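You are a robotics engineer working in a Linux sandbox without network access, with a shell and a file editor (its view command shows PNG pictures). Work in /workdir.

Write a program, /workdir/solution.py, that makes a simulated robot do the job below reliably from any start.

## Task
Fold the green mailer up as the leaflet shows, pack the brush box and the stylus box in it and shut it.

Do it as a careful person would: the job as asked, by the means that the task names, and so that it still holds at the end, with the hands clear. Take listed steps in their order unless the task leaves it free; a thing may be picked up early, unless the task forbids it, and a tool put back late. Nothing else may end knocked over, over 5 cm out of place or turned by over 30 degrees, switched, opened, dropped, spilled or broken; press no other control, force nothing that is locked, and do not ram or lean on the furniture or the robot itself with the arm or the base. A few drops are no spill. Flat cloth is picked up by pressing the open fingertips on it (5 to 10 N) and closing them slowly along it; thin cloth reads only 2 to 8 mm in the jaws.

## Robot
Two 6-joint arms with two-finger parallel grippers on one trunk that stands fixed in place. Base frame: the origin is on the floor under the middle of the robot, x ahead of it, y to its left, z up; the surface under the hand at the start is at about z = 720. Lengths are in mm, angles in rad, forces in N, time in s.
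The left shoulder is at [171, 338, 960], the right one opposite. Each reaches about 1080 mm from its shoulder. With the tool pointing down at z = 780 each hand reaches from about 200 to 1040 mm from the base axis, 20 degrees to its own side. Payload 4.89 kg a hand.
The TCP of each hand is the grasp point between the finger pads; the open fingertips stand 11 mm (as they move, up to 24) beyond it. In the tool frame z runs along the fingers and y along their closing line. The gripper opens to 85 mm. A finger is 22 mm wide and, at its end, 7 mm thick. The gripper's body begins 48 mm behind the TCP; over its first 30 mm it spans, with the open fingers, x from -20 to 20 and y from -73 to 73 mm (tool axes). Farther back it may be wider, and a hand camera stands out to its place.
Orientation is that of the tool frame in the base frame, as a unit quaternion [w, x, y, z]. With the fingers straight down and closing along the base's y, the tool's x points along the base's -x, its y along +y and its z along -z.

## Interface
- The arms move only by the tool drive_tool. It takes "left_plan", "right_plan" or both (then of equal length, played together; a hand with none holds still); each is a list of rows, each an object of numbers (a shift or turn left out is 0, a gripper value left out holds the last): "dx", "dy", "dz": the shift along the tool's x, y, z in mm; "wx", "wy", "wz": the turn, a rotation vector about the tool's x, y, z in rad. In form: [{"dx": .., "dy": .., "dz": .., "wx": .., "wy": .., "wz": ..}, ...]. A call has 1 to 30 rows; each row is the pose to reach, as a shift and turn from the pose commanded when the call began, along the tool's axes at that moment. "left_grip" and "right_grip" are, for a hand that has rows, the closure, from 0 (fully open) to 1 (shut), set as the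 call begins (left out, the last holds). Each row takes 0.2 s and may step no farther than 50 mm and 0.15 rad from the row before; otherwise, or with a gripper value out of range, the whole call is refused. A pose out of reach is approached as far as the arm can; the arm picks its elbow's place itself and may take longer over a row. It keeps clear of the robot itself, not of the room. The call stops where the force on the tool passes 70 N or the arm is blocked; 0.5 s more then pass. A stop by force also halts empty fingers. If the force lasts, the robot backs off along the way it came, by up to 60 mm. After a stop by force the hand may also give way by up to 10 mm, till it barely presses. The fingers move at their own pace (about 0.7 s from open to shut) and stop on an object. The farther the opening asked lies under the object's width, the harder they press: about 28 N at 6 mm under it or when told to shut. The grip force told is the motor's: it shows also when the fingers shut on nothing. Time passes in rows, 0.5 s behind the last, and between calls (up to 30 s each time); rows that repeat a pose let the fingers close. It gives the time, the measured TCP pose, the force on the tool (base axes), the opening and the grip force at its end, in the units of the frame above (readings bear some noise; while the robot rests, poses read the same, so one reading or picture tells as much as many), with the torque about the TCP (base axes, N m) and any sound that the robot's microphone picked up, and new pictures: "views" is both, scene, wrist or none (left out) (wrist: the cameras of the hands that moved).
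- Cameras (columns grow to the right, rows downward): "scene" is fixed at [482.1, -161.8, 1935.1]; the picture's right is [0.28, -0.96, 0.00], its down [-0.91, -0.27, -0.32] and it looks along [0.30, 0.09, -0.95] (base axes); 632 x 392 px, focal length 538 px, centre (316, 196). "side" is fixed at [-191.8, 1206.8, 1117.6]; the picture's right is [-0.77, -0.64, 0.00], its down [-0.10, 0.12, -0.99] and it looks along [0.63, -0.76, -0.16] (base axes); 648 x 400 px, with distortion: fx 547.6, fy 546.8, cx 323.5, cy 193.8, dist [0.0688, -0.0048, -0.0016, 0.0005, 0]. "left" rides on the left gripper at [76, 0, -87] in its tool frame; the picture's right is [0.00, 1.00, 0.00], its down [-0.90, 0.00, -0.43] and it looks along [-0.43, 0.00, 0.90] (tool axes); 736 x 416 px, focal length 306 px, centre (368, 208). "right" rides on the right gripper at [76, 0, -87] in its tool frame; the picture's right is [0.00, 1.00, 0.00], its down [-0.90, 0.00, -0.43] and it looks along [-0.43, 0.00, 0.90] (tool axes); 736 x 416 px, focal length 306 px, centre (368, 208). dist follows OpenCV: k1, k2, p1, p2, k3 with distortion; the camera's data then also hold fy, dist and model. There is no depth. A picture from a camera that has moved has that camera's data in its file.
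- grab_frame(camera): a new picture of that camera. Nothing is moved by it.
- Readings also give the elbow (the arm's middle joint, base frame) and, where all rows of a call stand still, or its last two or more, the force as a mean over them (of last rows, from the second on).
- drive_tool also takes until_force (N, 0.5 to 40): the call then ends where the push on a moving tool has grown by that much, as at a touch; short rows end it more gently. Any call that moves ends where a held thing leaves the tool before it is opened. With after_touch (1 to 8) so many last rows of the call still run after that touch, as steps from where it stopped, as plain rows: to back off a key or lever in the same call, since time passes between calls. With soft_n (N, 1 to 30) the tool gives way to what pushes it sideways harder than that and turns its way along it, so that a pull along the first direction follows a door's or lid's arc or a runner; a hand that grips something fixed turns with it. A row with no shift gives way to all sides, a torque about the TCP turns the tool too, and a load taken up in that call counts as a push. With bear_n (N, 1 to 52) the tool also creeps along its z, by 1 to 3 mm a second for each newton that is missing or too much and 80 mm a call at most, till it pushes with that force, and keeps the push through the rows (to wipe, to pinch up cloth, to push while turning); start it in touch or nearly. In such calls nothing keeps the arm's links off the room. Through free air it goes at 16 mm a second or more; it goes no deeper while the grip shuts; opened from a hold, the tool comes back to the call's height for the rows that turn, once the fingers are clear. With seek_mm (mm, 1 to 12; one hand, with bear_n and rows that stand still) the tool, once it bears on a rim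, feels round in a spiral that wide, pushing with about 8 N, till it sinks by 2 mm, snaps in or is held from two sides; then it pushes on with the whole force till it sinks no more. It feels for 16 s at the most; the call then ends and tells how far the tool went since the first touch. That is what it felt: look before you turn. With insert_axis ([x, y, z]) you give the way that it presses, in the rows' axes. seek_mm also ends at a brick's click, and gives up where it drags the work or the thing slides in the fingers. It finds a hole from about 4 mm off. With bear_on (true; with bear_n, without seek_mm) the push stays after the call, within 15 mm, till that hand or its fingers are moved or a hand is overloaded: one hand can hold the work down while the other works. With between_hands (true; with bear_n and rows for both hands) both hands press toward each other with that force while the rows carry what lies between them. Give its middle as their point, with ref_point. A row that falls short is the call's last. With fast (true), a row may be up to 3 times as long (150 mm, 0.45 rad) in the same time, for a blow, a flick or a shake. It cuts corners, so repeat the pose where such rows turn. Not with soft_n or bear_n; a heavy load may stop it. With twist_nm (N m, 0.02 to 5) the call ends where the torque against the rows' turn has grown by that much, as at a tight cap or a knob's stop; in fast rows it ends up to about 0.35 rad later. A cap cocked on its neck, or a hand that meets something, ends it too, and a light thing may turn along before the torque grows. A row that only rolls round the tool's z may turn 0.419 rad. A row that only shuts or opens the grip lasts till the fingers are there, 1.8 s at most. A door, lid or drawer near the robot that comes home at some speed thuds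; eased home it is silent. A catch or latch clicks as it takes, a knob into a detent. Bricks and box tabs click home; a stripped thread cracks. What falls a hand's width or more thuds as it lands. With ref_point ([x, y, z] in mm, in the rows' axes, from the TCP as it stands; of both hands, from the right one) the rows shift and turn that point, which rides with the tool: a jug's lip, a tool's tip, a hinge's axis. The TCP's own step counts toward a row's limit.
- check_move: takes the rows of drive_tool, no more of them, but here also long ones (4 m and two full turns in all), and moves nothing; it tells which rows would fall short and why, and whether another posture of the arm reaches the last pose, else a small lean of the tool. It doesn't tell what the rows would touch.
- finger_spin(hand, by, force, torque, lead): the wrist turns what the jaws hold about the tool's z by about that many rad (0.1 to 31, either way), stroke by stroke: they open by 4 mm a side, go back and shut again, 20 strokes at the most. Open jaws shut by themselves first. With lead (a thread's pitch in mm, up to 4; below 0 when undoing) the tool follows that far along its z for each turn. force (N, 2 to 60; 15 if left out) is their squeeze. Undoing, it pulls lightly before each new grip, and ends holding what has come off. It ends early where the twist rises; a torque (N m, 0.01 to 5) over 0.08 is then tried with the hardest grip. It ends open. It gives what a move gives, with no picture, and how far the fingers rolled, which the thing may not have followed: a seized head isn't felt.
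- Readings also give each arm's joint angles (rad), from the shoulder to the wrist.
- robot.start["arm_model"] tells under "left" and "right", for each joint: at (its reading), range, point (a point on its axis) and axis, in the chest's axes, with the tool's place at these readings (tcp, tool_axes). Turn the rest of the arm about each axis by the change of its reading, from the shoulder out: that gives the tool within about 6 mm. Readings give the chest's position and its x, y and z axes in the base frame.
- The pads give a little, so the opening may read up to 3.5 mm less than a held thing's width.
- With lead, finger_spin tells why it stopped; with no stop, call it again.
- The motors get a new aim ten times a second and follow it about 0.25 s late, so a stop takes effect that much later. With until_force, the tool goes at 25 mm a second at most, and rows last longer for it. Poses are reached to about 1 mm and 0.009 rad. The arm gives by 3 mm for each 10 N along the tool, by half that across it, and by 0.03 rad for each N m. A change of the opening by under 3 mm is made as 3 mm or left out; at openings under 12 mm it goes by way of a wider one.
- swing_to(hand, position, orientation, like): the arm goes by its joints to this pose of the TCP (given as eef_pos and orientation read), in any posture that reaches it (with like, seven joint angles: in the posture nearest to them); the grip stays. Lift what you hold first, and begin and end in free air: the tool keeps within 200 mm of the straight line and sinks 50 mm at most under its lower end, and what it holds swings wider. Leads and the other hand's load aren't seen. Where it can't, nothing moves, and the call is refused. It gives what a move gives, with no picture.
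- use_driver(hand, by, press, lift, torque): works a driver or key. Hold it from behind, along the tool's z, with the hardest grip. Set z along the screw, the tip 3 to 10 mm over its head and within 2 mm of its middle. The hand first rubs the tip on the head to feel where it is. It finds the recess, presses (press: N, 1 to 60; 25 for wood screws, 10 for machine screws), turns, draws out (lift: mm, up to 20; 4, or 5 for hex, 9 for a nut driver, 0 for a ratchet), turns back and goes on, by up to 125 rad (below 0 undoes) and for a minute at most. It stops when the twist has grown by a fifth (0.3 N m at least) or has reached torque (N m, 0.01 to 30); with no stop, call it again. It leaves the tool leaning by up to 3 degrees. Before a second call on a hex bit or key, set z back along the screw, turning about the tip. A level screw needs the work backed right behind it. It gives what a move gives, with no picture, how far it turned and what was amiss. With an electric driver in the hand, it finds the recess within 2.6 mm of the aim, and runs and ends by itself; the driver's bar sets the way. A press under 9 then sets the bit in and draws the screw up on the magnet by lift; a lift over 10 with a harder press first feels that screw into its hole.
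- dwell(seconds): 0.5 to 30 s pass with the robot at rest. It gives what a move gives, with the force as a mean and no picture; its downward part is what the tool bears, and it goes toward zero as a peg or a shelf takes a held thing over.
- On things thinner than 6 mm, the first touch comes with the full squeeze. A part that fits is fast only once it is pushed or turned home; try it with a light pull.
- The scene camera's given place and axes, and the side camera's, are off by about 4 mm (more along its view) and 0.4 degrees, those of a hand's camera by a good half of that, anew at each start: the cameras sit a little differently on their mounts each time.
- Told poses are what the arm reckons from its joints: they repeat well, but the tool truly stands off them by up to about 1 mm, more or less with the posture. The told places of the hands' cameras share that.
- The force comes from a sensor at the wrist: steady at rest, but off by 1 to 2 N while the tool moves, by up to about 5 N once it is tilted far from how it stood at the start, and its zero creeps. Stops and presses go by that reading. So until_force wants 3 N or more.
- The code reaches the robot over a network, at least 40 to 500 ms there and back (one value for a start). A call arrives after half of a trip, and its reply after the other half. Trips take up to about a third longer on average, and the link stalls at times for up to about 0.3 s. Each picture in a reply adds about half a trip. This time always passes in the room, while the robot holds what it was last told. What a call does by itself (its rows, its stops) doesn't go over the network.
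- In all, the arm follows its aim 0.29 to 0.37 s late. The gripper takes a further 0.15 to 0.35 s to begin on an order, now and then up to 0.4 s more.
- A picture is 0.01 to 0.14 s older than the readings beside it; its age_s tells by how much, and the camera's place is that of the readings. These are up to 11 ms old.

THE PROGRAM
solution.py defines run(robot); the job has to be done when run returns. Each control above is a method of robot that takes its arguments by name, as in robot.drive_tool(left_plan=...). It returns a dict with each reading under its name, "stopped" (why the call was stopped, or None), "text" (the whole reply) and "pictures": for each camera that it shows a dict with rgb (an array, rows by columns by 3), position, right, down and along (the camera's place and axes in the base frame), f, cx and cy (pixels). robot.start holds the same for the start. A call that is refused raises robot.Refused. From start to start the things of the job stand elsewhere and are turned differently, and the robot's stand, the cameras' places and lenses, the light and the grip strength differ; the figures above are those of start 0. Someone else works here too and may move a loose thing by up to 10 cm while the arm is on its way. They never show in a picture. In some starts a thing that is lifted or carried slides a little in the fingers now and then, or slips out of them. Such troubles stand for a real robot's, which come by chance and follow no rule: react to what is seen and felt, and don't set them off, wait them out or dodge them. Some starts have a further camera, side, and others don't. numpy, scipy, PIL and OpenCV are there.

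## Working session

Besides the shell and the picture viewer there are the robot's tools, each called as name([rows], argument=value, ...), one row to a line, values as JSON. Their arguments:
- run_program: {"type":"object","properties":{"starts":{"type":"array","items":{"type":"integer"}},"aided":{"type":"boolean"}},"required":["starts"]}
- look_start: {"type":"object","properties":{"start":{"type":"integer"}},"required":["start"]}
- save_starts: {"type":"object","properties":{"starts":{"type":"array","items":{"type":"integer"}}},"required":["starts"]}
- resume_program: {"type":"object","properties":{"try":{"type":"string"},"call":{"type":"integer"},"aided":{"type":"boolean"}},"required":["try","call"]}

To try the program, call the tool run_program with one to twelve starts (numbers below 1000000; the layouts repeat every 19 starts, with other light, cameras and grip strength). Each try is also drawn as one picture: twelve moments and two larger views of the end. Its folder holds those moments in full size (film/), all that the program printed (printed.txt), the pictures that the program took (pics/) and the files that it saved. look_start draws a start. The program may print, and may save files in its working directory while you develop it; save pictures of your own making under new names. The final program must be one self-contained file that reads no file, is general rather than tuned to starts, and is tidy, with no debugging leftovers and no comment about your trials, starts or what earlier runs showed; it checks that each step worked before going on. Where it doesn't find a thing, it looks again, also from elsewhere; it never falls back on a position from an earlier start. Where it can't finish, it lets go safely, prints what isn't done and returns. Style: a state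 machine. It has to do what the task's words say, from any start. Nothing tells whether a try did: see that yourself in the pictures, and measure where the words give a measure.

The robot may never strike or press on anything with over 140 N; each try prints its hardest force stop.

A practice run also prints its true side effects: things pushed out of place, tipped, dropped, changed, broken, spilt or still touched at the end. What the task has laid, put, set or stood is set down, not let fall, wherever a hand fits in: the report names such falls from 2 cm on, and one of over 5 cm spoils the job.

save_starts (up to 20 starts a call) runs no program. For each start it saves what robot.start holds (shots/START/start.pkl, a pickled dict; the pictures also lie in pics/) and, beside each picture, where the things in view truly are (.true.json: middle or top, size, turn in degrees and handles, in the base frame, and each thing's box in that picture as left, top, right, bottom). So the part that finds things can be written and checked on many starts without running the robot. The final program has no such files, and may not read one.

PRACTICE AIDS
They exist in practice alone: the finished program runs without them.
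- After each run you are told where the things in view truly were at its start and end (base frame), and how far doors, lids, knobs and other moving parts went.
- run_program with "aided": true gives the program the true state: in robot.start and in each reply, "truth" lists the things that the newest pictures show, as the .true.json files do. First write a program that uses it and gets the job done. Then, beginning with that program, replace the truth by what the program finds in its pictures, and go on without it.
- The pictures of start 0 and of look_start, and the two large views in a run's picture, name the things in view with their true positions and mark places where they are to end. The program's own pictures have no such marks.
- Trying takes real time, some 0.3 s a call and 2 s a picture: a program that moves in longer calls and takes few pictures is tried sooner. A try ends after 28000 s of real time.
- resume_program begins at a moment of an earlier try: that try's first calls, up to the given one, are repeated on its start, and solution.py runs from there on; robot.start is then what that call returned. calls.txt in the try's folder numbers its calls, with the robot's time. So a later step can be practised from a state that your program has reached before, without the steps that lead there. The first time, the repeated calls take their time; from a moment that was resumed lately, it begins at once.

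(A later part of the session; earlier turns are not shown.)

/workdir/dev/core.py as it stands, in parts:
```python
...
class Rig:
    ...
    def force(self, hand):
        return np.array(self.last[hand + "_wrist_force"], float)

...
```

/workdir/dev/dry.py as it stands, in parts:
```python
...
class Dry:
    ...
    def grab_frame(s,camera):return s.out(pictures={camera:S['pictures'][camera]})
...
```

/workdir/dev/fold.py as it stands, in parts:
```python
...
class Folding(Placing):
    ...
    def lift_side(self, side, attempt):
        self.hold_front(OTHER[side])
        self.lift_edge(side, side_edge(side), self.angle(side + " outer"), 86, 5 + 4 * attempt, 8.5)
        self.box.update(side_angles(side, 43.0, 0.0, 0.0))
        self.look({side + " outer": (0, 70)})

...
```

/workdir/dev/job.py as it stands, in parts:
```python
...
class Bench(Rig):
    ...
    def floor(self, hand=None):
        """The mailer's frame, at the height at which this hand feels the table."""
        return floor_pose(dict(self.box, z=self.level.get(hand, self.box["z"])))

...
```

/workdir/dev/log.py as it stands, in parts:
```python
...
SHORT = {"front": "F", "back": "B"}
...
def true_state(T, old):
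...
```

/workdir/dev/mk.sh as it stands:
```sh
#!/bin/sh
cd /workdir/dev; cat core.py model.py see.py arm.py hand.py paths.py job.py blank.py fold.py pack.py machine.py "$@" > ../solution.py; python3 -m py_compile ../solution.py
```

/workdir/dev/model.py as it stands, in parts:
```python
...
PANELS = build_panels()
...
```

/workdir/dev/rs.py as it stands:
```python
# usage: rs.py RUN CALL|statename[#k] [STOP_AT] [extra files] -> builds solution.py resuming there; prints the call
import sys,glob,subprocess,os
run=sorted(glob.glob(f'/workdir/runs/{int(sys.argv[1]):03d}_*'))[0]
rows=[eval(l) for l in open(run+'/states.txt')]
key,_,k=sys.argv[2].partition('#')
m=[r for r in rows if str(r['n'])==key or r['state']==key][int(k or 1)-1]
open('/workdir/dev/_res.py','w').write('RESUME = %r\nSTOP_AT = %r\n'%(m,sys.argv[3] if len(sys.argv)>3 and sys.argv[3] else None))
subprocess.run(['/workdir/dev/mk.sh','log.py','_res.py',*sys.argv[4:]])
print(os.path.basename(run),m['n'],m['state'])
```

run_program(starts=[7,3], aided=true)

```text
start 7: the program ran to its end; ended at 531 s after 165 calls; force stops 0; side effects: none; picture: runs/035_start7/film.png
truly, at the start (base frame, mm): green mailer middle [826.0, -2.0, 721.0], turned 91.0 degrees; brush box middle [947.0, -244.0, 729.0], turned 63.0 degrees; green mailer inside top [822.0, -2.0, 723.0], turned 91.0 degrees; stylus box middle [931.0, 276.0, 729.0], turned -68.0 degrees; green mailer left lid wing middle [667.0, -102.0, 721.0], turned to 0.0 degrees (shut 90.0, open 0.0); green mailer left inner wall middle [828.0, -183.0, 721.0], turned to -0.0 degrees (shut 90.0, open 0.0); green mailer left back ear middle [748.0, -110.0, 721.0], turned to 0.0 degrees (shut 90.0, open 0.0); green mailer left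 wall top middle [827.0, -152.0, 721.0], turned to -0.0 degrees (shut 90.0, open 0.0); green mailer left outer wall middle [827.0, -119.0, 721.0], turned to -0.0 degrees (shut 90.0, open 0.0); green mailer right lid wing middle [665.0, 94.0, 721.0], turned to 0.0 degrees (shut 90.0, open 0.0); green mailer right inner wall middle [823.0, 180.0, 721.0], turned to -0.0 degrees (shut 90.0, open 0.0); green mailer lid middle [666.0, -4.0, 721.0], turned to -0.0 degrees (shut 90.0, open 0.0); green mailer right back ear middle [745.0, 105.0, 721.0], turned to 0.0 degrees (shut 90.0, open 0.0); green mailer tuck flap middle [591.0, -5.0, 721.0], turned to -0.0 degrees (shut 90.0, open 0.0); green mailer right wall top middle [824.0, 148.0, 721.0], turned to -0.0 degrees (shut 90.0, open 0.0); green mailer back wall middle [745.0, -3.0, 721.0], turned to -0.0 degrees (shut 90.0, open 0.0)
truly, at the end (base frame, mm): green mailer middle [680.0, 15.0, 721.0], turned -56.0 degrees; brush box middle [947.0, -244.0, 729.0], turned 63.0 degrees; green mailer inside top [684.0, 17.0, 723.0], turned -56.0 degrees; stylus box middle [931.0, 276.0, 729.0], turned -68.0 degrees; green mailer tuck flap middle [748.0, 61.0, 901.0], turned to 0.0 degrees (shut 90.0, open 0.0); green mailer left lid wing middle [679.0, 127.0, 828.0], turned to 38.5 degrees (shut 90.0, open 0.0); green mailer left inner wall middle [605.0, 125.0, 783.0], turned to 63.8 degrees (shut 90.0, open 0.0); green mailer right lid wing middle [798.0, -24.0, 826.0], turned to 0.0 degrees (shut 90.0, open 0.0); green mailer lid middle [742.0, 57.0, 826.0], turned to 13.6 degrees (shut 90.0, open 0.0); green mailer left front ear middle [602.0, 71.0, 751.0], turned to 75.0 degrees (shut 90.0, open 0.0); green mailer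 left wall top middle [601.0, 130.0, 754.0], turned to 13.6 degrees (shut 90.0, open 0.0); green mailer right inner wall middle [779.0, -130.0, 754.0], turned to 1.1 degrees (shut 90.0, open 0.0); green mailer right front ear middle [701.0, -73.0, 751.0], turned to 92.2 degrees (shut 90.0, open 0.0); green mailer left back ear middle [664.0, 108.0, 755.0], turned to 85.0 degrees (shut 90.0, open 0.0); green mailer right wall top middle [763.0, -106.0, 743.0], turned to 1.0 degrees (shut 90.0, open 0.0); green mailer left outer wall middle [617.0, 108.0, 737.0], turned to 31.6 degrees (shut 90.0, open 0.0)
truly, parts that move: green mailer left lid wing turns from 90 (shut) to 0 (open) degrees: 0 at the start, -0.6 to 69.9 on the way, 38.5 at the end; green mailer left inner wall turns from 90 (shut) to 0 (open) degrees: -0 at the start, -0 to 132.2 on the way, 63.8 at the end; green mailer left back ear turns from 90 (shut) to 0 (open) degrees: 0 at the start, -24 to 155.3 on the way, 85 at the end; green mailer left wall top turns from 90 (shut) to 0 (open) degrees: -0 at the start, -0 to 67 on the way, 13.6 at the end; green mailer left outer wall turns from 90 (shut) to 0 (open) degrees: -0 at the start, -0 to 91.5 on the way, 31.6 at the end; green mailer right lid wing turns from 90 (shut) to 0 (open) degrees: 0 at the start, 0 to 0 on the way, 0 at the end; green mailer right inner wall turns from 90 (shut) to 0 (open) degrees: -0 at the start, -0 to 1.2 on the way, 1.1 at the end; green mailer lid turns from 90 (shut) to 0 (open) degrees: -0 at the start, -0 to 33.7 on the way, 13.6 at the end
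not done: roll the left side
t524 fmax37 repeats: {'place the blank': 2, 'roll the left side': 3}

start 3: the program ran to its end; ended at 390 s after 117 calls; force stops 0; side effects: none; picture: runs/035_start3/film.png
truly, at the start (base frame, mm): green mailer middle [872.0, -28.0, 721.0], turned 100.0 degrees; brush box middle [1020.0, -311.0, 729.0], turned 168.0 degrees; green mailer inside top [868.0, -29.0, 723.0], turned 100.0 degrees; stylus box middle [1010.0, 267.0, 729.0], turned -70.0 degrees; green mailer left lid wing middle [732.0, -153.0, 721.0], turned to 0.0 degrees (shut 90.0, open 0.0); green mailer left back ear middle [813.0, -148.0, 721.0], turned to 0.0 degrees (shut 90.0, open 0.0); green mailer right lid wing middle [697.0, 40.0, 721.0], turned to 0.0 degrees (shut 90.0, open 0.0); green mailer left inner wall middle [904.0, -207.0, 721.0], turned to -0.0 degrees (shut 90.0, open 0.0); green mailer right inner wall middle [840.0, 150.0, 721.0], turned to -0.0 degrees (shut 90.0, open 0.0); green mailer left wall top middle [898.0, -176.0, 721.0], turned to -0.0 degrees (shut 90.0, open 0.0); green mailer right back ear middle [775.0, 63.0, 721.0], turned to 0.0 degrees (shut 90.0, open 0.0); green mailer tuck flap middle [641.0, -70.0, 721.0], turned to -0.0 degrees (shut 90.0, open 0.0); green mailer left outer wall middle [892.0, -144.0, 721.0], turned to -0.0 degrees (shut 90.0, open 0.0); green mailer right wall top middle [845.0, 119.0, 721.0], turned to -0.0 degrees (shut 90.0, open 0.0); green mailer lid middle [715.0, -56.0, 721.0], turned to -0.0 degrees (shut 90.0, open 0.0); green mailer right outer wall middle [851.0, 87.0, 721.0], turned to -0.0 degrees (shut 90.0, open 0.0)
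truly, at the end (base frame, mm): green mailer middle [706.0, -10.0, 721.0], turned -50.0 degrees; brush box middle [1020.0, -311.0, 729.0], turned 168.0 degrees; green mailer inside top [709.0, -7.0, 723.0], turned -50.0 degrees; stylus box middle [1010.0, 267.0, 729.0], turned -70.0 degrees; green mailer tuck flap middle [738.0, 17.0, 903.0], turned to -0.0 degrees (shut 90.0, open 0.0); green mailer right lid wing middle [809.0, -51.0, 829.0], turned to 0.0 degrees (shut 90.0, open 0.0); green mailer left lid wing middle [682.0, 98.0, 829.0], turned to 0.2 degrees (shut 90.0, open 0.0); green mailer lid middle [745.0, 24.0, 829.0], turned to 14.4 degrees (shut 90.0, open 0.0); green mailer right front ear middle [728.0, -130.0, 749.0], turned to -23.1 degrees (shut 90.0, open 0.0); green mailer left front ear middle [591.0, 31.0, 749.0], turned to -23.1 degrees (shut 90.0, open 0.0); green mailer right back ear middle [820.0, -53.0, 748.0], turned to -10.1 degrees (shut 90.0, open 0.0); green mailer left back ear middle [681.0, 109.0, 748.0], turned to -10.1 degrees (shut 90.0, open 0.0); green mailer front wall middle [667.0, -44.0, 750.0], turned to 89.4 degrees (shut 90.0, open 0.0); green mailer right wall top middle [803.0, -124.0, 722.0], turned to -0.4 degrees (shut 90.0, open 0.0); green mailer left wall top middle [609.0, 104.0, 722.0], turned to 0.0 degrees (shut 90.0, open 0.0); green mailer right outer wall middle [782.0, -99.0, 722.0], turned to 0.1 degrees (shut 90.0, open 0.0)
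truly, parts that move: green mailer left lid wing turns from 90 (shut) to 0 (open) degrees: 0 at the start, -0.2 to 7.3 on the way, 0.2 at the end; green mailer left back ear turns from 90 (shut) to 0 (open) degrees: 0 at the start, -23.7 to 0 on the way, -10.1 at the end; green mailer right lid wing turns from 90 (shut) to 0 (open) degrees: 0 at the start, 0 to 0 on the way, 0 at the end; green mailer left inner wall turns from 90 (shut) to 0 (open) degrees: -0 at the start, -0 to -0 on the way, 0 at the end; green mailer right inner wall turns from 90 (shut) to 0 (open) degrees: -0 at the start, -0 to 0.5 on the way, 0.4 at the end; green mailer left wall top turns from 90 (shut) to 0 (open) degrees: -0 at the start, -0 to -0 on the way, 0 at the end; green mailer right back ear turns from 90 (shut) to 0 (open) degrees: 0 at the start, -23.7 to 0.2 on the way, -10.1 at the end; green mailer tuck flap turns from 90 (shut) to 0 (open) degrees: -0 at the start, -0 to -0 on the way, -0 at the end
[89] fold the right back ear: the right arm fell short of its pose
[100] fold the right back ear: the right arm fell short of its pose
[111] fold the right back ear: the right arm fell short of its pose
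not done: fold the right back ear
t390 fmax35 repeats: {'place the blank': 2, 'lift the front wall': 2, 'fold the right back ear': 3}
```

```bash
cd /workdir/runs && ls 035_start7 | head -50 | tr '\n' ' '; grep -E "^(==|  look|!!)" 035_start7/trace.txt | cut -c1-260
```

```text
calls.txt film film.png look_0001.pkl look_0002.pkl look_0009.pkl look_0010.pkl look_0011.pkl look_0016.pkl look_0020.pkl look_0032.pkl look_0038.pkl look_0040.pkl look_0053.pkl look_0058.pkl look_0060.pkl look_0069.pkl look_0071.pkl look_0079.pkl look_0084.pkl look_0087.pkl look_0095.pkl look_0100.pkl look_0105.pkl look_0115.pkl look_0130.pkl look_0145.pkl look_0161.pkl look_0165.pkl pics printed.txt solution.py states.txt trace.txt == find the mailer #1 call 0 t0
== find the boxes #1 call 0 t0
== place the blank #1 call 0 t0
  look(0.1s) 1: x=826(+0.8) y=-2(+1.4) yaw=91(-0.5)
  look(0.1s) 2: x=826(+1.1) y=-2(+1.2) yaw=91(-0.4)
  look(0.1s) 9: x=772(+2.8) y=-18(-2.1) yaw=-1(-0.4)
== place the blank #2 call 9 t26
  look(0.1s) 10: x=772(-2.1) y=-18(+0.9) yaw=-1(-0.5)
  look(0.1s) 11: x=772(-1.8) y=-18(+0.7) yaw=-1(-0.5)
  look(0.1s) 16: x=686(+0.6) y=-15(+1.8) yaw=-53(-0.5)
== calibrate the cameras #1 call 16 t46
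  look(0.1s) 20: x=686(+0.4) y=-15(-0.9) yaw=-53(-0.5)
== lift the lid #1 call 20 t62
  look(0.1s) 32: B=-0(-1) lid=13(+1) x=687(+0.7) y=-15(-0.6) yaw=-53(-0.1)
== lift the back wall #1 call 32 t96
  look(0.9s) 38: B=59(+2) lid=17(-2) x=687(+1.2) y=-15(-0.6) yaw=-53(-0.2) tuck=?(-0)
== lift the front wall #1 call 38 t124
  look(0.1s) 40: lid=17(-2) tuck=0(-0) x=688(-0.5) y=-15(-1.1) yaw=-53(-0.3) B=?(61)
  look(0.1s) 53: F=33(+0) B=58(+1) lid=17(-2) x=689(-0.5) y=-14(-0.9) yaw=-52(-0.2) tuck=?(-0)
== fold the front wall #1 call 53 t161
  look(0.3s) 58: F=89(-1) B=58(+1) lid=17(-1) lfe=-23(+3) rfe=-23(+3) x=690(-0.4) y=-14(-0.7) yaw=-51(-0.4) tuck=?(-0)
== fold the back wall #1 call 58 t185
  look(0.1s) 60: F=89(-1) lid=16(-2) tuck=0(-1) lfe=-23(+2) rfe=-23(+4) x=687(-0.5) y=-11(-1.0) yaw=-51(-0.5) B=?(60)
  look(0.3s) 69: F=87(-1) B=88(+3) lid=14(-5) tuck=0(+2) lbe=-10(-1) rfe=-23(+3) rbe=-10(+4) x=685(+1.0) y=-13(-1.1) yaw=-51(-0.3) lfe=?(-21)
== fold the right back ear #1 call 69 t227
  look(0.1s) 71: F=87(-0) B=88(+0) lid=14(-1) tuck=0(+2) lfe=-23(+2) rfe=-23(+2) rbe=-10(+0) x=685(+0.1) y=-13(-0.7) yaw=-51(-0.2) lbe=?(-9)
  look(0.5s) 79: F=90(-1) B=77(+1) lid=14(-1) lfe=-23(+2) lbe=-10(+1) rfe=-23(+2) rbe=87(-3) x=685(-0.5) y=-12(-1.0) yaw=-51(-0.2) tuck=?(0)
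== fold the right front ear #1 call 79 t261
  look(0.5s) 84: F=90(-1) B=77(+1) lid=14(-1) lfe=-23(+2) lbe=-10(+1) rfe=93(-3) rbe=87(-3) x=685(-0.8) y=-12(-0.6) yaw=-51(-0.1) tuck=?(0)
== fold the left back ear #1 call 84 t284
  look(0.1s) 87: F=90(-1) lid=14(-0) tuck=0(-0) lfe=-23(+2) lbe=-10(+2) rfe=93(-3) rbe=87(-3) x=685(-0.2) y=-12(-0.7) yaw=-51(-0.4) B=?(77)
  look(0.4s) 95: F=90(-1) B=77(+1) lid=14(-1) lfe=-23(+2) lbe=92(-3) rfe=93(-3) rbe=87(-3) x=686(+0.8) y=-12(-1.4) yaw=-51(-0.2) tuck=?(0)
== fold the left front ear #1 call 95 t321
  look(0.4s) 100: F=90(-1) B=77(+1) lid=14(-2) lfe=93(-3) lbe=92(-4) rfe=93(-3) rbe=87(-3) x=686(+0.8) y=-12(-1.3) yaw=-51(-0.2) tuck=?(0)
== straighten the back wall #1 call 100 t344
  look(0.1s) 105: F=90(-1) B=88(+1) lid=14(-1) tuck=0(+0) lfe=93(-2) lbe=92(-3) rfe=93(-3) rbe=87(-3) x=685(+0.9) y=-12(-0.8) yaw=-51(-0.3)
== lift the left side #1 call 105 t361
  look(0.1s) 115: F=90(-1) B=67(+12) lid=12(-2) lfe=93(-2) lbe=92(-3) lo=40(+0) rfe=93(-3) rbe=87(-3) x=686(+0.4) y=-12(-0.1) yaw=-51(+0.1) tuck=?(0) lt=?(3) li=?(3)
== roll the left side #1 call 115 t389
  look(0.2s) 130: F=90(-1) B=67(+8) lid=12(-4) lfe=90(+1) lo=52(-1) li=68(+3) rfe=93(-3) rbe=87(-1) x=686(+0.9) y=-12(-0.6) yaw=-51(-0.7) tuck=?(0) lbe=?(89) lt=?(11)
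== roll the left side #2 call 130 t426
  look(0.2s) 145: F=89(+3) B=67(+4) lfe=90(+1) lbe=85(+4) lo=52(-6) lt=22(-10) li=76(-3) lw=39(-39) rfe=93(-3) rbe=87(-1) ro=15(-15) x=681(+6.1) y=-5(-1.3) yaw=-51(-2.8) tilt=15(-15) lid=?(11) tuck=?(0)
== roll the left side #3 call 145 t462
  look(1.2s) 161: F=87(+8) B=70(+1) lfe=69(+22) lo=17(+40) lt=14(+36) li=64(-14) lw=39(-39) rfe=92(-3) rbe=87(-1) ro=45(-45) x=681(+10.5) y=-1(-0.9) yaw=-49(-9.0) tilt=45(-45) lid=?(10) tuck=?(-0) lbe=?(89)
  look(13.8s) 165: lid=14(-4) tuck=0(-3) lfe=75(+14) lbe=85(-3) lo=32(-7) lt=14(+59) li=64(-55) lw=38(-38) rfe=92(-4) x=682(+1.5) y=16(-0.9) yaw=-56(+1.1) B=?(76) F=?(84) rbe=?(86)
```

```bash
cd /workdir/runs && grep -E "^(==|  look|!!)" 035_start3/trace.txt | cut -c1-230; sed -n '/== fold the right back ear #1/,/#2/p' 035_start3/trace.txt | cut -c1-260
```

```text
== find the mailer #1 call 0 t0
== find the boxes #1 call 0 t0
== place the blank #1 call 0 t0
  look(0.1s) 1: x=872(+0.3) y=-28(-0.1) yaw=100(+0.1)
  look(0.1s) 2: x=872(+0.2) y=-28(-0.2) yaw=100(+0.1)
  look(0.1s) 9: x=817(+1.1) y=-20(-1.0) yaw=-2(+0.2)
== place the blank #2 call 9 t26
  look(0.1s) 10: x=817(-0.4) y=-20(+1.0) yaw=-2(-0.1)
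  look(0.1s) 11: x=817(-0.1) y=-20(+1.0) yaw=-2(+0.1)
  look(0.1s) 16: x=706(+0.8) y=-16(+0.5) yaw=-53(-0.0)
== calibrate the cameras #1 call 16 t47
  look(0.1s) 20: x=706(-0.2) y=-16(-0.2) yaw=-53(+0.0)
== lift the lid #1 call 20 t62
  look(0.1s) 33: B=-0(-1) lid=13(+1) x=706(+0.1) y=-16(-0.5) yaw=-53(+0.2)
== lift the back wall #1 call 33 t99
  look(1.0s) 39: B=59(+2) lid=17(-2) x=706(+0.4) y=-16(-0.7) yaw=-53(+0.1) tuck=?(-0)
== lift the front wall #1 call 39 t126
  look(0.1s) 41: lid=17(-2) tuck=-0(-0) x=707(-0.5) y=-16(-0.7) yaw=-53(-0.0) B=?(61)
  look(0.1s) 54: F=0(-2) B=59(+1) lid=17(-1) x=708(+0.1) y=-16(+0.7) yaw=-52(-0.1) tuck=?(0)
== lift the front wall #2 call 54 t165
  look(0.1s) 63: F=34(+0) B=58(+1) lid=17(-1) x=710(-0.3) y=-14(+0.1) yaw=-51(+0.0) tuck=?(0)
== fold the front wall #1 call 63 t188
  look(0.4s) 68: F=89(-1) B=58(+1) lid=17(-1) lfe=-23(+2) rfe=-23(+3) x=711(-0.2) y=-14(+0.6) yaw=-51(+0.0) tuck=?(0)
== fold the back wall #1 call 68 t212
  look(0.1s) 70: F=89(-1) lid=16(-2) tuck=-0(-0) lfe=-23(+3) rfe=-23(+2) x=709(-0.3) y=-11(-0.6) yaw=-51(+0.1) B=?(60)
  look(0.4s) 79: F=87(-1) B=88(+3) lid=14(-5) tuck=-0(+2) lbe=-10(-1) rfe=-23(+2) rbe=-10(+4) x=707(-0.4) y=-13(-0.4) yaw=-50(+0.0) lfe=?(-20)
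== fold the right back ear #1 call 79 t254
  look(0.1s) 81: F=87(+1) B=88(+1) lid=14(-1) tuck=-0(+1) lfe=-23(+1) rfe=-23(+1) rbe=-10(+0) x=707(-0.3) y=-13(-0.6) yaw=-50(+0.1) lbe=?(-10)
!! the right arm fell short of its pose
  look(5.6s) 92: F=89(-1) lid=14(-1) tuck=-0(-0) lfe=-23(+3) lbe=-10(+2) rfe=-23(+2) rbe=-10(-1) x=707(-0.3) y=-11(-0.4) yaw=-50(+0.0) B=?(86)
== fold the right back ear #2 call 92 t294
!! the right arm fell short of its pose
  look(5.2s) 103: F=89(-1) lid=14(-1) tuck=-0(-0) lfe=-23(+2) lbe=-10(+2) rfe=-23(+2) rbe=-10(-2) x=706(-0.4) y=-10(-0.1) yaw=-50(+0.0) B=?(84)
== fold the right back ear #3 call 103 t338
!! the right arm fell short of its pose
  look(5.2s) 114: F=89(-1) lid=14(-1) tuck=-0(-0) lfe=-23(+2) lbe=-10(+2) rfe=-23(+2) rbe=-10(-1) x=706(-0.7) y=-10(-0.1) yaw=-49(-0.1) B=?(84)
  look(5.0s) 117: F=89(-1) lid=14(-0) tuck=-0(-0) lfe=-23(+3) lbe=-10(+2) rfe=-23(+2) rbe=-10(-1) x=706(-0.4) y=-10(-0.0) yaw=-49(-0.1) B=?(84)
== fold the right back ear #1 call 79 t254
80 t255.3 leave:883<release:927<hold:906<hold_front:1186<fold_ear:1190 R12 p[162.   -0.3 108.5] f[-1.2 -1.   0.1] g70.7 STOP stopped in row 3 (right hand): the held thing left the tool; the commanded pose is now the measured one
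81 t255.3 views:934<_views:1654<look:958<release:928<hold:906<hold_fro
  look(0.1s) 81: F=87(+1) B=88(+1) lid=14(-1) tuck=-0(+1) lfe=-23(+1) rfe=-23(+1) rbe=-10(+0) x=707(-0.3) y=-13(-0.6) yaw=-50(+0.1) lbe=?(-10)
82 t259.4 enter:879<hold:908<hold_front:1186<fold_ear:1190 L11 p[-32.6 -50.3  33.8] f[-0.3 -0.   0.3] g30.0
83 t262.1 hold:911<hold_front:1186<fold_ear:1190 L7 p[-32.3 -50.3  33.3] f[-0.4  0.  -0.3] g2.7
84 t263.2 hold:914<hold_front:1186<fold_ear:1190 L2 p[-32.2 -50.2  33.1] f[ 2.2 -0.3  6. ] g2.7
85 t268.2 enter:879<fold_ear:1196 L0 p[-32.6 -50.3  32.8] f[-6.6 -1.2 13. ] g2.7 R22 p[129.8  85.4  21.5] f[-2.1 -1.4  1.1] g0.0 | right hand out of reach, approached as far as the arm can: row 21 (row 21: joint 3 at its end (1 is at the shoulder); sh
86 t272.5 bend:1138<fold_ear:1197 R18 p[74.4 28.3 11.6] f[-1.8 -2.   0.6] g0.0
87 t281.1 bend:1139<fold_ear:1197
88 t283.2 bend:1140<fold_ear:1197 L0 p[-32.2 -50.2  31.9] f[-1.1 -0.4  9.3] g2.7 R7 p[125.3  22.1  18.1] f[-2.  -1.6  1.2] g0.0
89 t287.7 leave:883<fold_ear:1199 R19 p[109.8 -85.7 285.4] f[-0.5 -0.5  0.2] g0.0
!! the right arm fell short of its pose
90 t290.1 recover:1513<recover:1569 L5 p[-32.4 -50.1  30.4] f[-0.1 -0.2 -0.7] g28.1 R5 p[109.9 -85.6 285.2] f[-0.2 -0.5  0.1] g0.0
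91 t291.8 recover:1514<recover:1569 L5 p[-62.1 -50.2  93.8] f[-0.2 -0.4 -0.1] g28.1 R5 p[109.9 -85.6 285.2] f[-0.4 -0.7  0. ] g0.0
92 t294.5 leave:883<recover:1516<recover:1569 L10 p[-132.   -64.9  289.9] f[ 0.8 -1.2 -0.2] g28.1 R10 p[133.9 -65.8 290. ] f[-1.2 -0.6  0.6] g0.0
  look(5.6s) 92: F=89(-1) lid=14(-1) tuck=-0(-0) lfe=-23(+3) lbe=-10(+2) rfe=-23(+2) rbe=-10(-1) x=707(-0.3) y=-11(-0.4) yaw=-50(+0.0) B=?(86)
== fold the right back ear #2 call 92 t294
```

View /workdir/runs/035_start7/film.png

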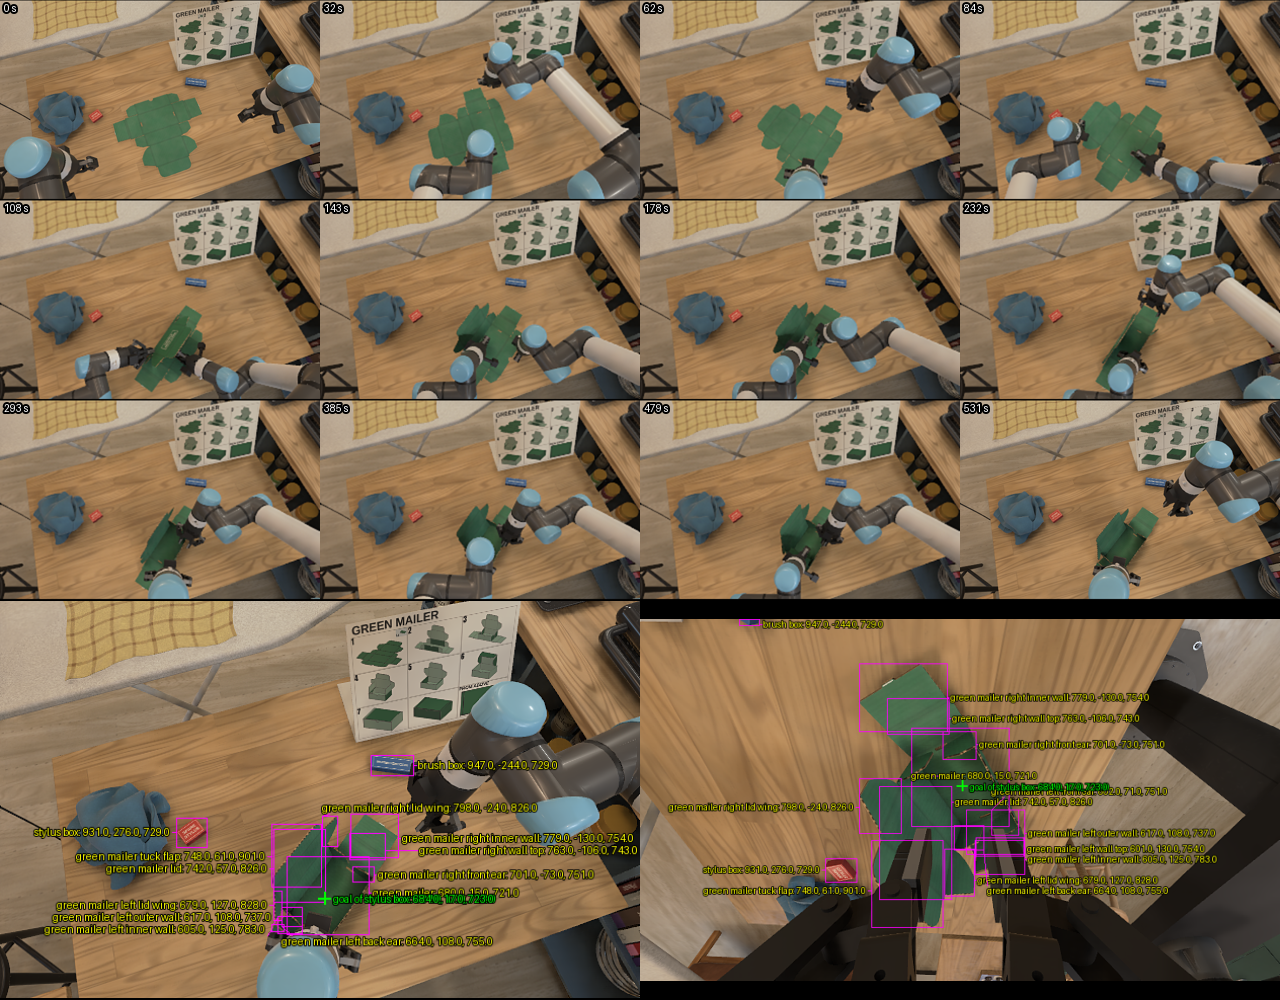

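```bash
cd /workdir/runs && sed -n '/== straighten the back wall #1/,/roll the left side #2/p' 035_start7/trace.txt | cut -c1-240; grep -E "STOP|\|" 035_start7/trace.txt | cut -c1-330; grep "^85 " 035_start3/trace.txt; sed -n '/== lift the front wall #1/,/fold the front wall #1/p' 035_start3/trace.txt | cut -c1-200
```

```text
== straighten the back wall #1 call 100 t344
101 t349.5 enter:879<fold_wall:1169<straighten_back:1205 L20 p[-19.7 192.2  32.2] f[-2.7  2.2  2. ] g0.0 R0 p[ 32. -52.  32.] f[ 1.1 -1.3  5.6] g2.8
102 t352.6 bend:1138<fold_wall:1170<straighten_back:1205 L12 p[-20.1  57.8  41.9] f[-4.1  6.   2.9] g0.0 R0 p[ 32.1 -52.5  32. ] f[ 1.2 -1.9  5.4] g2.8
103 t354.2 bend:1139<fold_wall:1170<straighten_back:1205 L0 p[-20.2  57.7  41.9] f[-4.1  6.   3. ] g0.0 R0 p[ 32.1 -52.5  32. ] f[ 1.1 -2.3  5.5] g2.8
104 t355.4 bend:1140<fold_wall:1170<straighten_back:1205 L2 p[-19.7  76.7  38. ] f[-2.8  1.5  1.8] g0.0 R0 p[ 32.1 -52.5  32. ] f[ 1.5 -2.3  5.8] g2.8
105 t361.1 leave:883<fold_wall:1171<straighten_back:1205 L25 p[-135.5  -65.9  290.2] f[-0.3  0.2  0.4] g0.0 R0 p[ 32.  -52.5  32. ] f[ 1.3 -1.3  5.6] g2.8
  look(0.1s) 105: F=90(-1) B=88(+1) lid=14(-1) tuck=0(+0) lfe=93(-2) lbe=92(-3) rfe=93(-3) rbe=87(-3) x=685(+0.9) y=-12(-0.8) yaw=-51(-0.3)
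== lift the left side #1 call 105 t361
106 t364.6 enter:879<lift_edge:1116<lift_side:1211 L13 p[-228.4  -19.3    5.1] f[ 0.3 -0.2  1.4] g0.0 R0 p[ 32.2 -52.2  32. ] f[ 1.  -1.6  5.6] g2.8
107 t366.3 bear_on_table:1106<lift_edge:1117<lift_side:1211 L5 p[-228.4  -19.3    0.1] f[-0.8 -0.7  7. ] g0.0 R0 p[ 32.2 -52.2  32. ] f[ 1.2 -1.6  5.3] g2.8
108 t367.4 lift_edge:1118<lift_side:1211 L2 p[-228.4  -19.3    0.1] f[-0.6 -0.6  5.7] g0.0 R0 p[ 32.2 -52.2  32. ] f[ 1.  -1.3  5.4] g2.8
109 t369.4 lift_edge:1122<lift_side:1211 L6 p[-220.9  -19.1    0. ] f[-11.6   0.2   6.1] g0.0 R6 p[ 32.4 -52.2  32. ] f[ 5.6 -1.3  4.6] g2.8
110 t370.9 lift_edge:1130<lift_side:1211 L4 p[-219.9  -18.8    7. ] f[-10.    0.3   0.5] g0.0 R0 p[ 33.3 -52.2  31.8] f[ 7.5 -1.9  4.4] g2.8
111 t377.6 lift_edge:1131<lift_side:1211 L30 p[-128.9  -19.8  114.4] f[-4.1  0.1  0.6] g0.0 R0 p[ 33.4 -51.7  32. ] f[ 5.9 -1.8  5.7] g3.1
112 t379.4 lift_edge:1131<lift_side:1211 L5 p[-108.8  -20.1  118.4] f[-2.6 -0.1  0. ] g0.0 R0 p[ 32.6 -51.8  31.9] f[ 4.8 -1.4  5.1] g2.8
113 t385.0 lift_edge:1132<lift_side:1211 R0 p[ 32.2 -51.9  31.8] f[ 3.6 -1.4  5.4] g2.8
114 t386.1 lift_edge:1133<lift_side:1211 L2 p[-109.2  -19.   131. ] f[ 0.1 -0.6 -0.1] g0.0 R2 p[ 31.8 -51.9  31.8] f[-0. -1.  5.] g2.8
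115 t388.6 leave:883<lift_edge:1134<lift_side:1211 L9 p[-136.1  -66.   290.2] f[-0.3 -0.1 -0.1] g0.0 R0 p[ 31.8 -51.9  31.8] f[ 0.3 -1.2  5.4] g2.8
  look(0.1s) 115: F=90(-1) B=67(+12) lid=12(-2) lfe=93(-2) lbe=92(-3) lo=40(+0) rfe=93(-3) rbe=87(-3) x=686(+0.4) y=-12(-0.1) yaw=-51(+0.1) tuck=?(0) lt=?(3) li=?(3)
== roll the left side #1 call 115 t389
116 t392.8 enter:879<roll_side:1219 L16 p[-192.5   -6.1   37.4] f[-2.7  0.8  0.7] g76.0 R0 p[ 32.5 -52.7  31.8] f[-0.2 -0.2  4.6] g2.8
117 t395.1 roll_side:1221 L8 p[-156.4   -5.9   61.1] f[-2.9  0.7 -0.1] g75.6 R0 p[ 32.7 -52.5  31.6] f[-0.5 -1.3  5.5] g2.8
118 t397.4 roll_side:1221 L8 p[-116.6   -7.3   77.5] f[-3.   1.1 -0.2] g76.0 R0 p[ 32.7 -52.6  31.6] f[-1.  -1.   6.2] g2.8
119 t399.3 roll_side:1221 L6 p[-101.    -6.8   68.5] f[-4.   0.3  1.9] g76.0 R0 p[ 32.7 -52.6  31.5] f[ 0.1 -1.1  4.9] g2.8
120 t401.7 roll_side:1221 L6 p[-84.   -7.5  65. ] f[-4.3  0.4  1.3] g85.6 R0 p[ 32.9 -52.4  31.5] f[ 0.4 -0.8  4.7] g2.8
121 t403.6 roll_side:1221 L6 p[-73.4  -8.9  59.1] f[-2.7  0.8  1.1] g85.2 R0 p[ 32.9 -52.5  31.5] f[ 0.5 -0.8  4.9] g2.8
122 t405.9 roll_side:1221 L6 p[-67.4  -8.6  50. ] f[-2.1  0.7  1.7] g70.4 R0 p[ 32.9 -52.5  31.5] f[ 0.4 -0.7  4.8] g2.8
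123 t408.2 roll_side:1221 L6 p[-68.6  -9.1  38.7] f[0.3 1.  2.2] g60.1 R0 p[ 32.9 -52.6  31.5] f[ 0.6 -1.3  4.8] g2.8
124 t410.8 roll_side:1221 L6 p[-72.1  -9.7  28.6] f[ 0.9 -0.   2.2] g48.0 R0 p[ 32.9 -52.6  31.5] f[ 0.7 -1.1  4.6] g2.8
125 t413.2 roll_side:1221 L5 p[-76.5  -9.8  24. ] f[ 2.  -0.6  1.7] g35.6 STOP stopped in row 5 (left hand): the held thing left the tool; the commanded pose is now the measured one
126 t415.0 roll_side:1221 L5 p[-80.5  -9.8  20.7] f[ 7.6 -1.4  6.1] g24.5 R0 p[ 31.1 -52.4  31.6] f[-4.9 -1.   0.1] g2.8
127 t417.3 roll_side:1221 L5 p[-83.1  -9.9  19.5] f[ 6.7 -0.5  3.5] g19.5 R0 p[ 30.6 -52.3  31.6] f[-6.1 -1.2  0.5] g2.8
128 t419.7 roll_side:1221 L5 p[-85.2  -9.8  17.9] f[ 1.5 -1.3  3.4] g9.9
129 t421.6 roll_side:1222 L5 p[-83.7  -9.8  20. ] f[ 4.2 -0.4  4.3] g32.9
130 t426.0 leave:883<roll_side:1224 L18 p[-135.5  -65.7  290.3] f[-0.4  0.1 -0.1] g31.9
  look(0.2s) 130: F=90(-1) B=67(+8) lid=12(-4) lfe=90(+1) lo=52(-1) li=68(+3) rfe=93(-3) rbe=87(-1) x=686(+0.9) y=-12(-0.6) yaw=-51(-0.7) tuck=?(0) lbe=?(89) lt=?(11)
== roll the left side #2 call 130 t426
4 t11.1 feel_table:1045<place_blank:1064 L11 p[152.3  67.8  -0.3] f[-0.1  0.7  1.3] g0.0 STOP stopped in row 9 (left hand): the force on the tool changed by as much as was asked; the commanded pose now li
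5 t13.4 feel_table:1045<place_blank:1064 R11 p[-151.4  -66.4   -1. ] f[-0.1 -0.2  0.5] g0.0 STOP stopped in row 8 (right hand): the force on the tool changed by as much as was asked; the commanded pose now l
70 t228.1 leave:883<release:927<hold:906<hold_front:1186<fold_ear:1190 R12 p[162.1   0.6  85.8] f[-0.2 -0.2 -1.1] g71.6 STOP stopped in row 3 (right hand): the held thing left the tool; the commanded pose is now the measured one
125 t413.2 roll_side:1221 L5 p[-76.5  -9.8  24. ] f[ 2.  -0.6  1.7] g35.6 STOP stopped in row 5 (left hand): the held thing left the tool; the commanded pose is now the measured one
145 t462.3 leave:883<roll_side:1224 L18 p[-85.   -9.9 150.5] f[-0.1 -0.7  0.3] g32.9 STOP stopped in row 4 (left hand): the held thing left the tool; the commanded pose is now the measured one
160 t514.5 leave:883<roll_side:1224 L18 p[-86.  -10.5 245.4] f[-0.  -0.9  0.2] g31.9 STOP stopped in row 7 (left hand): the held thing left the tool; the commanded pose is now the measured one
85 t268.2 enter:879<fold_ear:1196 L0 p[-32.6 -50.3  32.8] f[-6.6 -1.2 13. ] g2.7 R22 p[129.8  85.4  21.5] f[-2.1 -1.4  1.1] g0.0 | right hand out of reach, approached as far as the arm can: row 21 (row 21: joint 3 at its end (1 is at the shoulder); sh
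== lift the front wall #1 call 39 t126
40 t131.1 leave:883<release:927<hold:906<lift_front:1161 R15 p[134.3 -66.1 289.8] f[-0.7 -0.4  0.1] g0.0
41 t131.1 views:934<_views:1654<look:958<release:928<hold:906<lift_fro
  look(0.1s) 41: lid=17(-2) tuck=-0(-0) x=707(-0.5) y=-16(-0.7) yaw=-53(-0.0) B=?(61)
42 t136.4 enter:879<hold:908<lift_front:1161 L17 p[-5.9 23.3 23.4] f[0.1 0.6 0. ] g0.0
43 t137.7 press:892<hold:916<lift_front:1161 L3 p[ 4.9 24.1 13.3] f[-1.   1.1 -0.4] g0.0
44 t140.0 press:894<hold:916<lift_front:1161 L8 p[ 5.4 23.9  4.4] f[-4.7 -3.1 25.9] g0.0
45 t141.3 press:899<hold:916<lift_front:1161 L3 p[ 5.4 23.9  4.5] f[-5.8 -4.1 33.5] g0.0
46 t146.7 enter:879<lift_edge:1116<lift_front:1163 L0 p[ 5.5 24.   4.5] f[-5.5 -4.2 33.7] g0.0 R19 p[  50.5 -128.5    5.1] f[-0.4  0.   0.3] g0.0
47 t148.4 bear_on_table:1106<lift_edge:1117<lift_front:1163 L0 p[ 5.5 24.1  4.5] f[-5.2 -3.4 33.2] g0.0 R5 p[  50.  -128.7    0.3] f[-1.3 -4.4  7.6] g0.0
48 t149.5 lift_edge:1118<lift_front:1163 L0 p[ 5.6 24.   4.5] f[-5.3 -3.9 33.2] g0.0 R2 p[  49.9 -128.6    0.3] f[-1.9 -0.9  3.5] g0.0
49 t151.7 lift_edge:1122<lift_front:1163 L7 p[ 5.4 24.6  4.6] f[-4.3  5.9 31. ] g0.0 R7 p[  50.9 -118.6    0.5] f[  0.1 -19.2   9.6] g0.0
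50 t152.8 lift_edge:1130<lift_front:1163 L0 p[ 5.1 24.9  4.5] f[-4.6  6.3 31.9] g0.0 R2 p[  51.1 -118.3    0.5] f[  3.2 -14.8  -0.5] g0.0
51 t156.1 lift_edge:1131<lift_front:1163 L0 p[ 5.2 25.4  4.5] f[-4.1  7.2 32.1] g0.0 R13 p[ 50.  -86.9  44. ] f[-0.3  0.5  0.3] g0.0
52 t159.7 lift_edge:1132<lift_front:1163 L0 p[ 5.2 25.2  4.5] f[-4.3  6.7 32.4] g0.0
53 t160.8 lift_edge:1133<lift_front:1163 L2 p[ 5.4 25.4  4.5] f[-6.3 -1.2 33.7] g0.0 R2 p[ 50.1 -94.6  58.8] f[-0.5 -0.1  0.4] g0.0
54 t164.9 leave:883<lift_edge:1134<lift_front:1163 L0 p[ 5.5 25.4  4.5] f[-6.1 -1.1 33.4] g0.0 R17 p[134.7 -66.1 290.1] f[-1.6  0.2  0.2] g0.0
  look(0.1s) 54: F=0(-2) B=59(+1) lid=17(-1) x=708(+0.1) y=-16(+0.7) yaw=-52(-0.1) tuck=?(0)
== lift the front wall #2 call 54 t165
55 t169.6 enter:879<lift_edge:1116<lift_front:1163 L0 p[ 6.  23.   4.6] f[-5.2 -1.4 33.1] g0.0 R19 p[  50.5 -128.6    4.9] f[-0.1 -0.   0.8] g0.0
56 t171.3 bear_on_table:1106<lift_edge:1117<lift_front:1163 L0 p[ 6.  23.   4.6] f[-5.3 -0.8 32.5] g0.0 R5 p[  49.9 -128.2    0.3] f[-2.1 -1.8  7.7] g0.0
57 t172.4 lift_edge:1118<lift_front:1163 L0 p[ 6.  23.   4.6] f[-5.3 -1.1 32.8] g0.0 R2 p[  49.9 -128.2    0.3] f[-1.9 -1.   3.8] g0.0
58 t174.6 lift_edge:1122<lift_front:1163 L7 p[ 6.  23.2  4.7] f[-4.6  8.2 31.5] g0.0 R7 p[  50.7 -119.7    0.5] f[  0.7 -22.2   9.4] g0.0
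59 t175.7 lift_edge:1130<lift_front:1163 L0 p[ 5.9 23.7  4.7] f[-2.5 10.9 31.4] g0.0 R2 p[  51.1 -119.3    0.6] f[  1.6 -18.7  -0.1] g0.0
60 t179.2 lift_edge:1131<lift_front:1163 L0 p[ 5.7 24.2  4.7] f[-2.4 12.1 30.5] g0.0 R14 p[ 51.3 -84.3  53.4] f[  1.  -12.4  17.6] g0.0
61 t182.8 lift_edge:1132<lift_front:1163 L0 p[ 5.7 24.2  4.7] f[-2.2 11.8 30.8] g0.0 R0 p[ 51.4 -84.   53.5] f[  1.6 -12.1  17.8] g0.0
62 t183.9 lift_edge:1133<lift_front:1163 L2 p[ 5.8 24.1  4.7] f[-4.   1.7 32.5] g0.0 R2 p[ 50.4 -88.1  61.5] f[-0.4  0.5 -0.3] g0.0
63 t188.0 leave:883<lift_edge:1134<lift_front:1163 L0 p[ 5.9 24.1  4.7] f[-3.5  1.  32.8] g0.0 R17 p[134.4 -65.9 290. ] f[-1.3 -0.7  0.8] g0.0
  look(0.1s) 63: F=34(+0) B=58(+1) lid=17(-1) x=710(-0.3) y=-14(+0.1) yaw=-51(+0.0) tuck=?(0)
== fold the front wall #1 call 63 t188
```

```bash
cd /workdir/dev && grep -n "def lift_side" -A22 old/fold.py | head -60; grep -n "def lift_edge" -A32 old/*.py | cut -d- -f3- | head -60; grep -n "def ear_push" -A14 old/paths.py
```

```text
157:    def lift_side(self, side):
158-        away = self.lift_edge(side, side_edge(side), 86, 5, 8.5)
159-        self.box.update(side_angles(side, 86 * self.keep, 0.0, 0.0))
160-        self.leave(**{side: away[:1]})
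161-
162-    def roll_side(self, side):
163-        way = [roll_over(side, *stage) for stage in ROLL]
164-        self.enter(**{side: [shift(SIDES[side] * 35) @ way[0], way[0]], side + "_grip": closure(ROLL[0][3])})
165-        for stage, t, after in zip(ROLL, way, way[1:] + way[-1:]):
166-            gap = stage[3] if stage[3] > 10 else 3
167-            self.work(**{side: [t, t, t, after], side + "_grip": closure(gap)}, step=12, rest=1)
168-            if gap < 50: dev_peek(self, side)
169-        self.work(**{side: way[-1], side + "_grip": closure(32)}, rest=4); dev_peek(self, side)
170-        self.box.update(side_angles(side, 90.0, 90.0, 90.0))
171-        self.leave(**{side: [raised(way[-1], 60)]})
172-
173-    def seat(self, side):
174-        self.hold_down(side, wall_top(side), 20)
175-        dev_peek(self, side)
176-        self.leave(**{side: [raised(wall_top(side), 20)]})
177-
178-    def fold_wings(self):
179-        back, lid = self.box["back"], self.box["lid"]
old/fold.py:67:    def lift_edge(self, hand, edge, angle, seconds, newtons=10.0):
        """Butts the fingertips against a flat panel's cut edge and carries it up by friction, so that it stays raised."""
        beside = edge(0, -8)
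        self.enter(**{hand: [raised(beside, 20), raised(beside, 5)], hand + "_grip": 1}, rest=3)
        idle = self.force(hand)
        table = 0.0
        for _ in range(3):
            table -= 2.8
            self.work(**{hand: raised(beside, table)}, step=4, rest=3)
            borne = (self.force(hand) - idle)[2]
            sh(self, "table %.1f %.1f" % (table, borne), [hand])
            if borne > 3:
                break
        else:
            raise Trouble("the table was not felt")
        table += SOFTNESS * (borne - 2.0)
        self.work(**{hand: raised(beside, table)}, rest=1)
        depth, hold = SOFTNESS * newtons, self.local(OTHER[hand])
        for _ in range(5):
            brace = shift(*(0.45 * depth * beside[:3, 0])) @ hold
            self.work(**{hand: raised(edge(0, depth), table), OTHER[hand]: brace}, step=4, rest=3)
            push = (self.force(hand) - idle) @ self.aim[hand][:3, 0]
            sh(self, "edge %.1f %.1f" % (depth, push), [hand])
            if push > 0.85 * newtons:
                break
            depth += min(0.45 * (newtons - push), 3.0)
        else:
            raise Trouble("the edge of the card was not felt")
        way = [raised(edge(a, depth), table) for a in sweep(0, angle, 5)[1:]]
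        self.work(**{hand: way[:1]}, step=2.5)
        for t in way[1:] if SLOW else ():
            self.work(**{hand: t}, step=5, rest=1); dev_peek(self, hand)
        if not SLOW:
87:def ear_push(side, wall, angles, angle):
88-    """The fingertips low on the outside of an ear that stands at that angle."""
89-    s, w, name = SIDES[side], (1 if wall == "back" else -1), "%s %s ear" % (side, wall)
90-    panel = panel_poses({**angles, name: angle})[name]
91-    if wall == "back":
92-        axes, height = slanted(s, np.interp(angle, (40, 90, 158), (45, 38, 16)), np.interp(angle, (0, 50, 90, 158), (2, -10, -26, -32))), 15
93-    else:
94-        axes, height = slanted(s, 15, np.interp(angle, (60, 130), (-10, 0))), 26
95-    t = touching(apply(panel, (s * (EAR_X + np.interp(angle, (30, 80), (41, 34))), w * (WALL_Y + height), 0)), -panel[:3, 2], axes)
96-    return raised(t, max(0.0, 6 - tip_of(t)[2] + 11 * abs(axes[2, 0]) + 6.5 * abs(axes[2, 1])))
97-
98-
99-def wall_grip(hand):
100-    """The fingers on both faces of the upright front wall, on the hand's own side of the notch."""
101-    s = SIDES[hand]
```

```bash
cd /workdir/runs && ls 035_start7/film; ls 035_start7/pics | tr '\n' ' ' | cut -c1-900; grep -n "^10[0-9]\|^11[0-5]" 035_start7/calls.txt | head -3
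```

```text
00_0s.png
01_32s.png
02_62s.png
03_84s.png
04_108s.png
05_143s.png
06_178s.png
07_232s.png
08_293s.png
09_385s.png
10_479s.png
11_531s.png
000_left.json 000_left.png 000_right.json 000_right.png 000_scene.json 000_scene.png 000_side.json 000_side.png 001_left.json 001_left.png 001_right.json 001_right.png 003_left.json 003_left.png 003_right.json 003_right.png 012_left.json 012_left.png 012_right.json 012_right.png 013_left.json 013_left.png 013_right.json 013_right.png 015_left.json 015_left.png 015_right.json 015_right.png 021_left.json 021_left.png 021_right.json 021_right.png 022_left.json 022_left.png 022_right.json 022_right.png 024_left.json 024_left.png 024_right.json 024_right.png 025_left.json 025_left.png 025_right.json 025_right.png 027_left.json 027_left.png 027_right.json 027_right.png 045_left.json 045_left.png 055_left.json 055_left.png 057_right.json 057_right.png 058_left.json 058_left.png 074_right.json 074_right.png 081_right.json 081_right.png 082_left.json 082_left.png 084_right.json 084_right.png 095_
100:100 344.3 s drive_tool
101:101 349.5 s drive_tool
102:102 352.6 s drive_tool
```

```bash
cd /workdir/dev && cat > h1.py <<'EOF'
def scene(g, tag=""):
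    g.robot.T = {}
    g.robot.grab_frame(camera="scene"); g.robot.grab_frame(camera="right")
    st = true_state(g.robot.T, g.box)
    print(g.robot.n, tag, " ".join(f"{SHORT.get(k, k)}={v:.0f}" for k, v in st.items() if k in PANELS and abs(v) > 0.6 and "ear" not in k), g.floor()[:3, :3].T @ g.force("left"))
def HOOK(g):
    scene(g, "start")
    w0 = g.work
    def work(**k):
        way = k.get("left")
        if isinstance(way, list) and len(way) > 8:
            for i in range(0, len(way), 2):
                if i >= 8 or i + 2 >= len(way) or i == 6: w0(**dict(k, left=way[i:i + 2] if i > 6 else way[:8])); scene(g, "row %d" % i)
        else: w0(**k)
    g.work = work
    g.lift_side("left", 0)
    scene(g, "end")
    return True
EOF
python3 rs.py 35 "lift the left side" "" h1.py; ls -d ../runs/035*
```

```text
../runs/035_start3
../runs/035_start7Traceback (most recent call last):
  File "/workdir/dev/rs.py", line 6, in <module>
    m=[r for r in rows if str(r['n'])==key or r['state']==key][int(k or 1)-1]
      ~~~~~~~~~~~~~~~~~~~~~~~~~~~~~~~~~~~~~~~~~~~~~~~~~~~~~~~~^^^^^^^^^^^^^^^
IndexError: list index out of range
```

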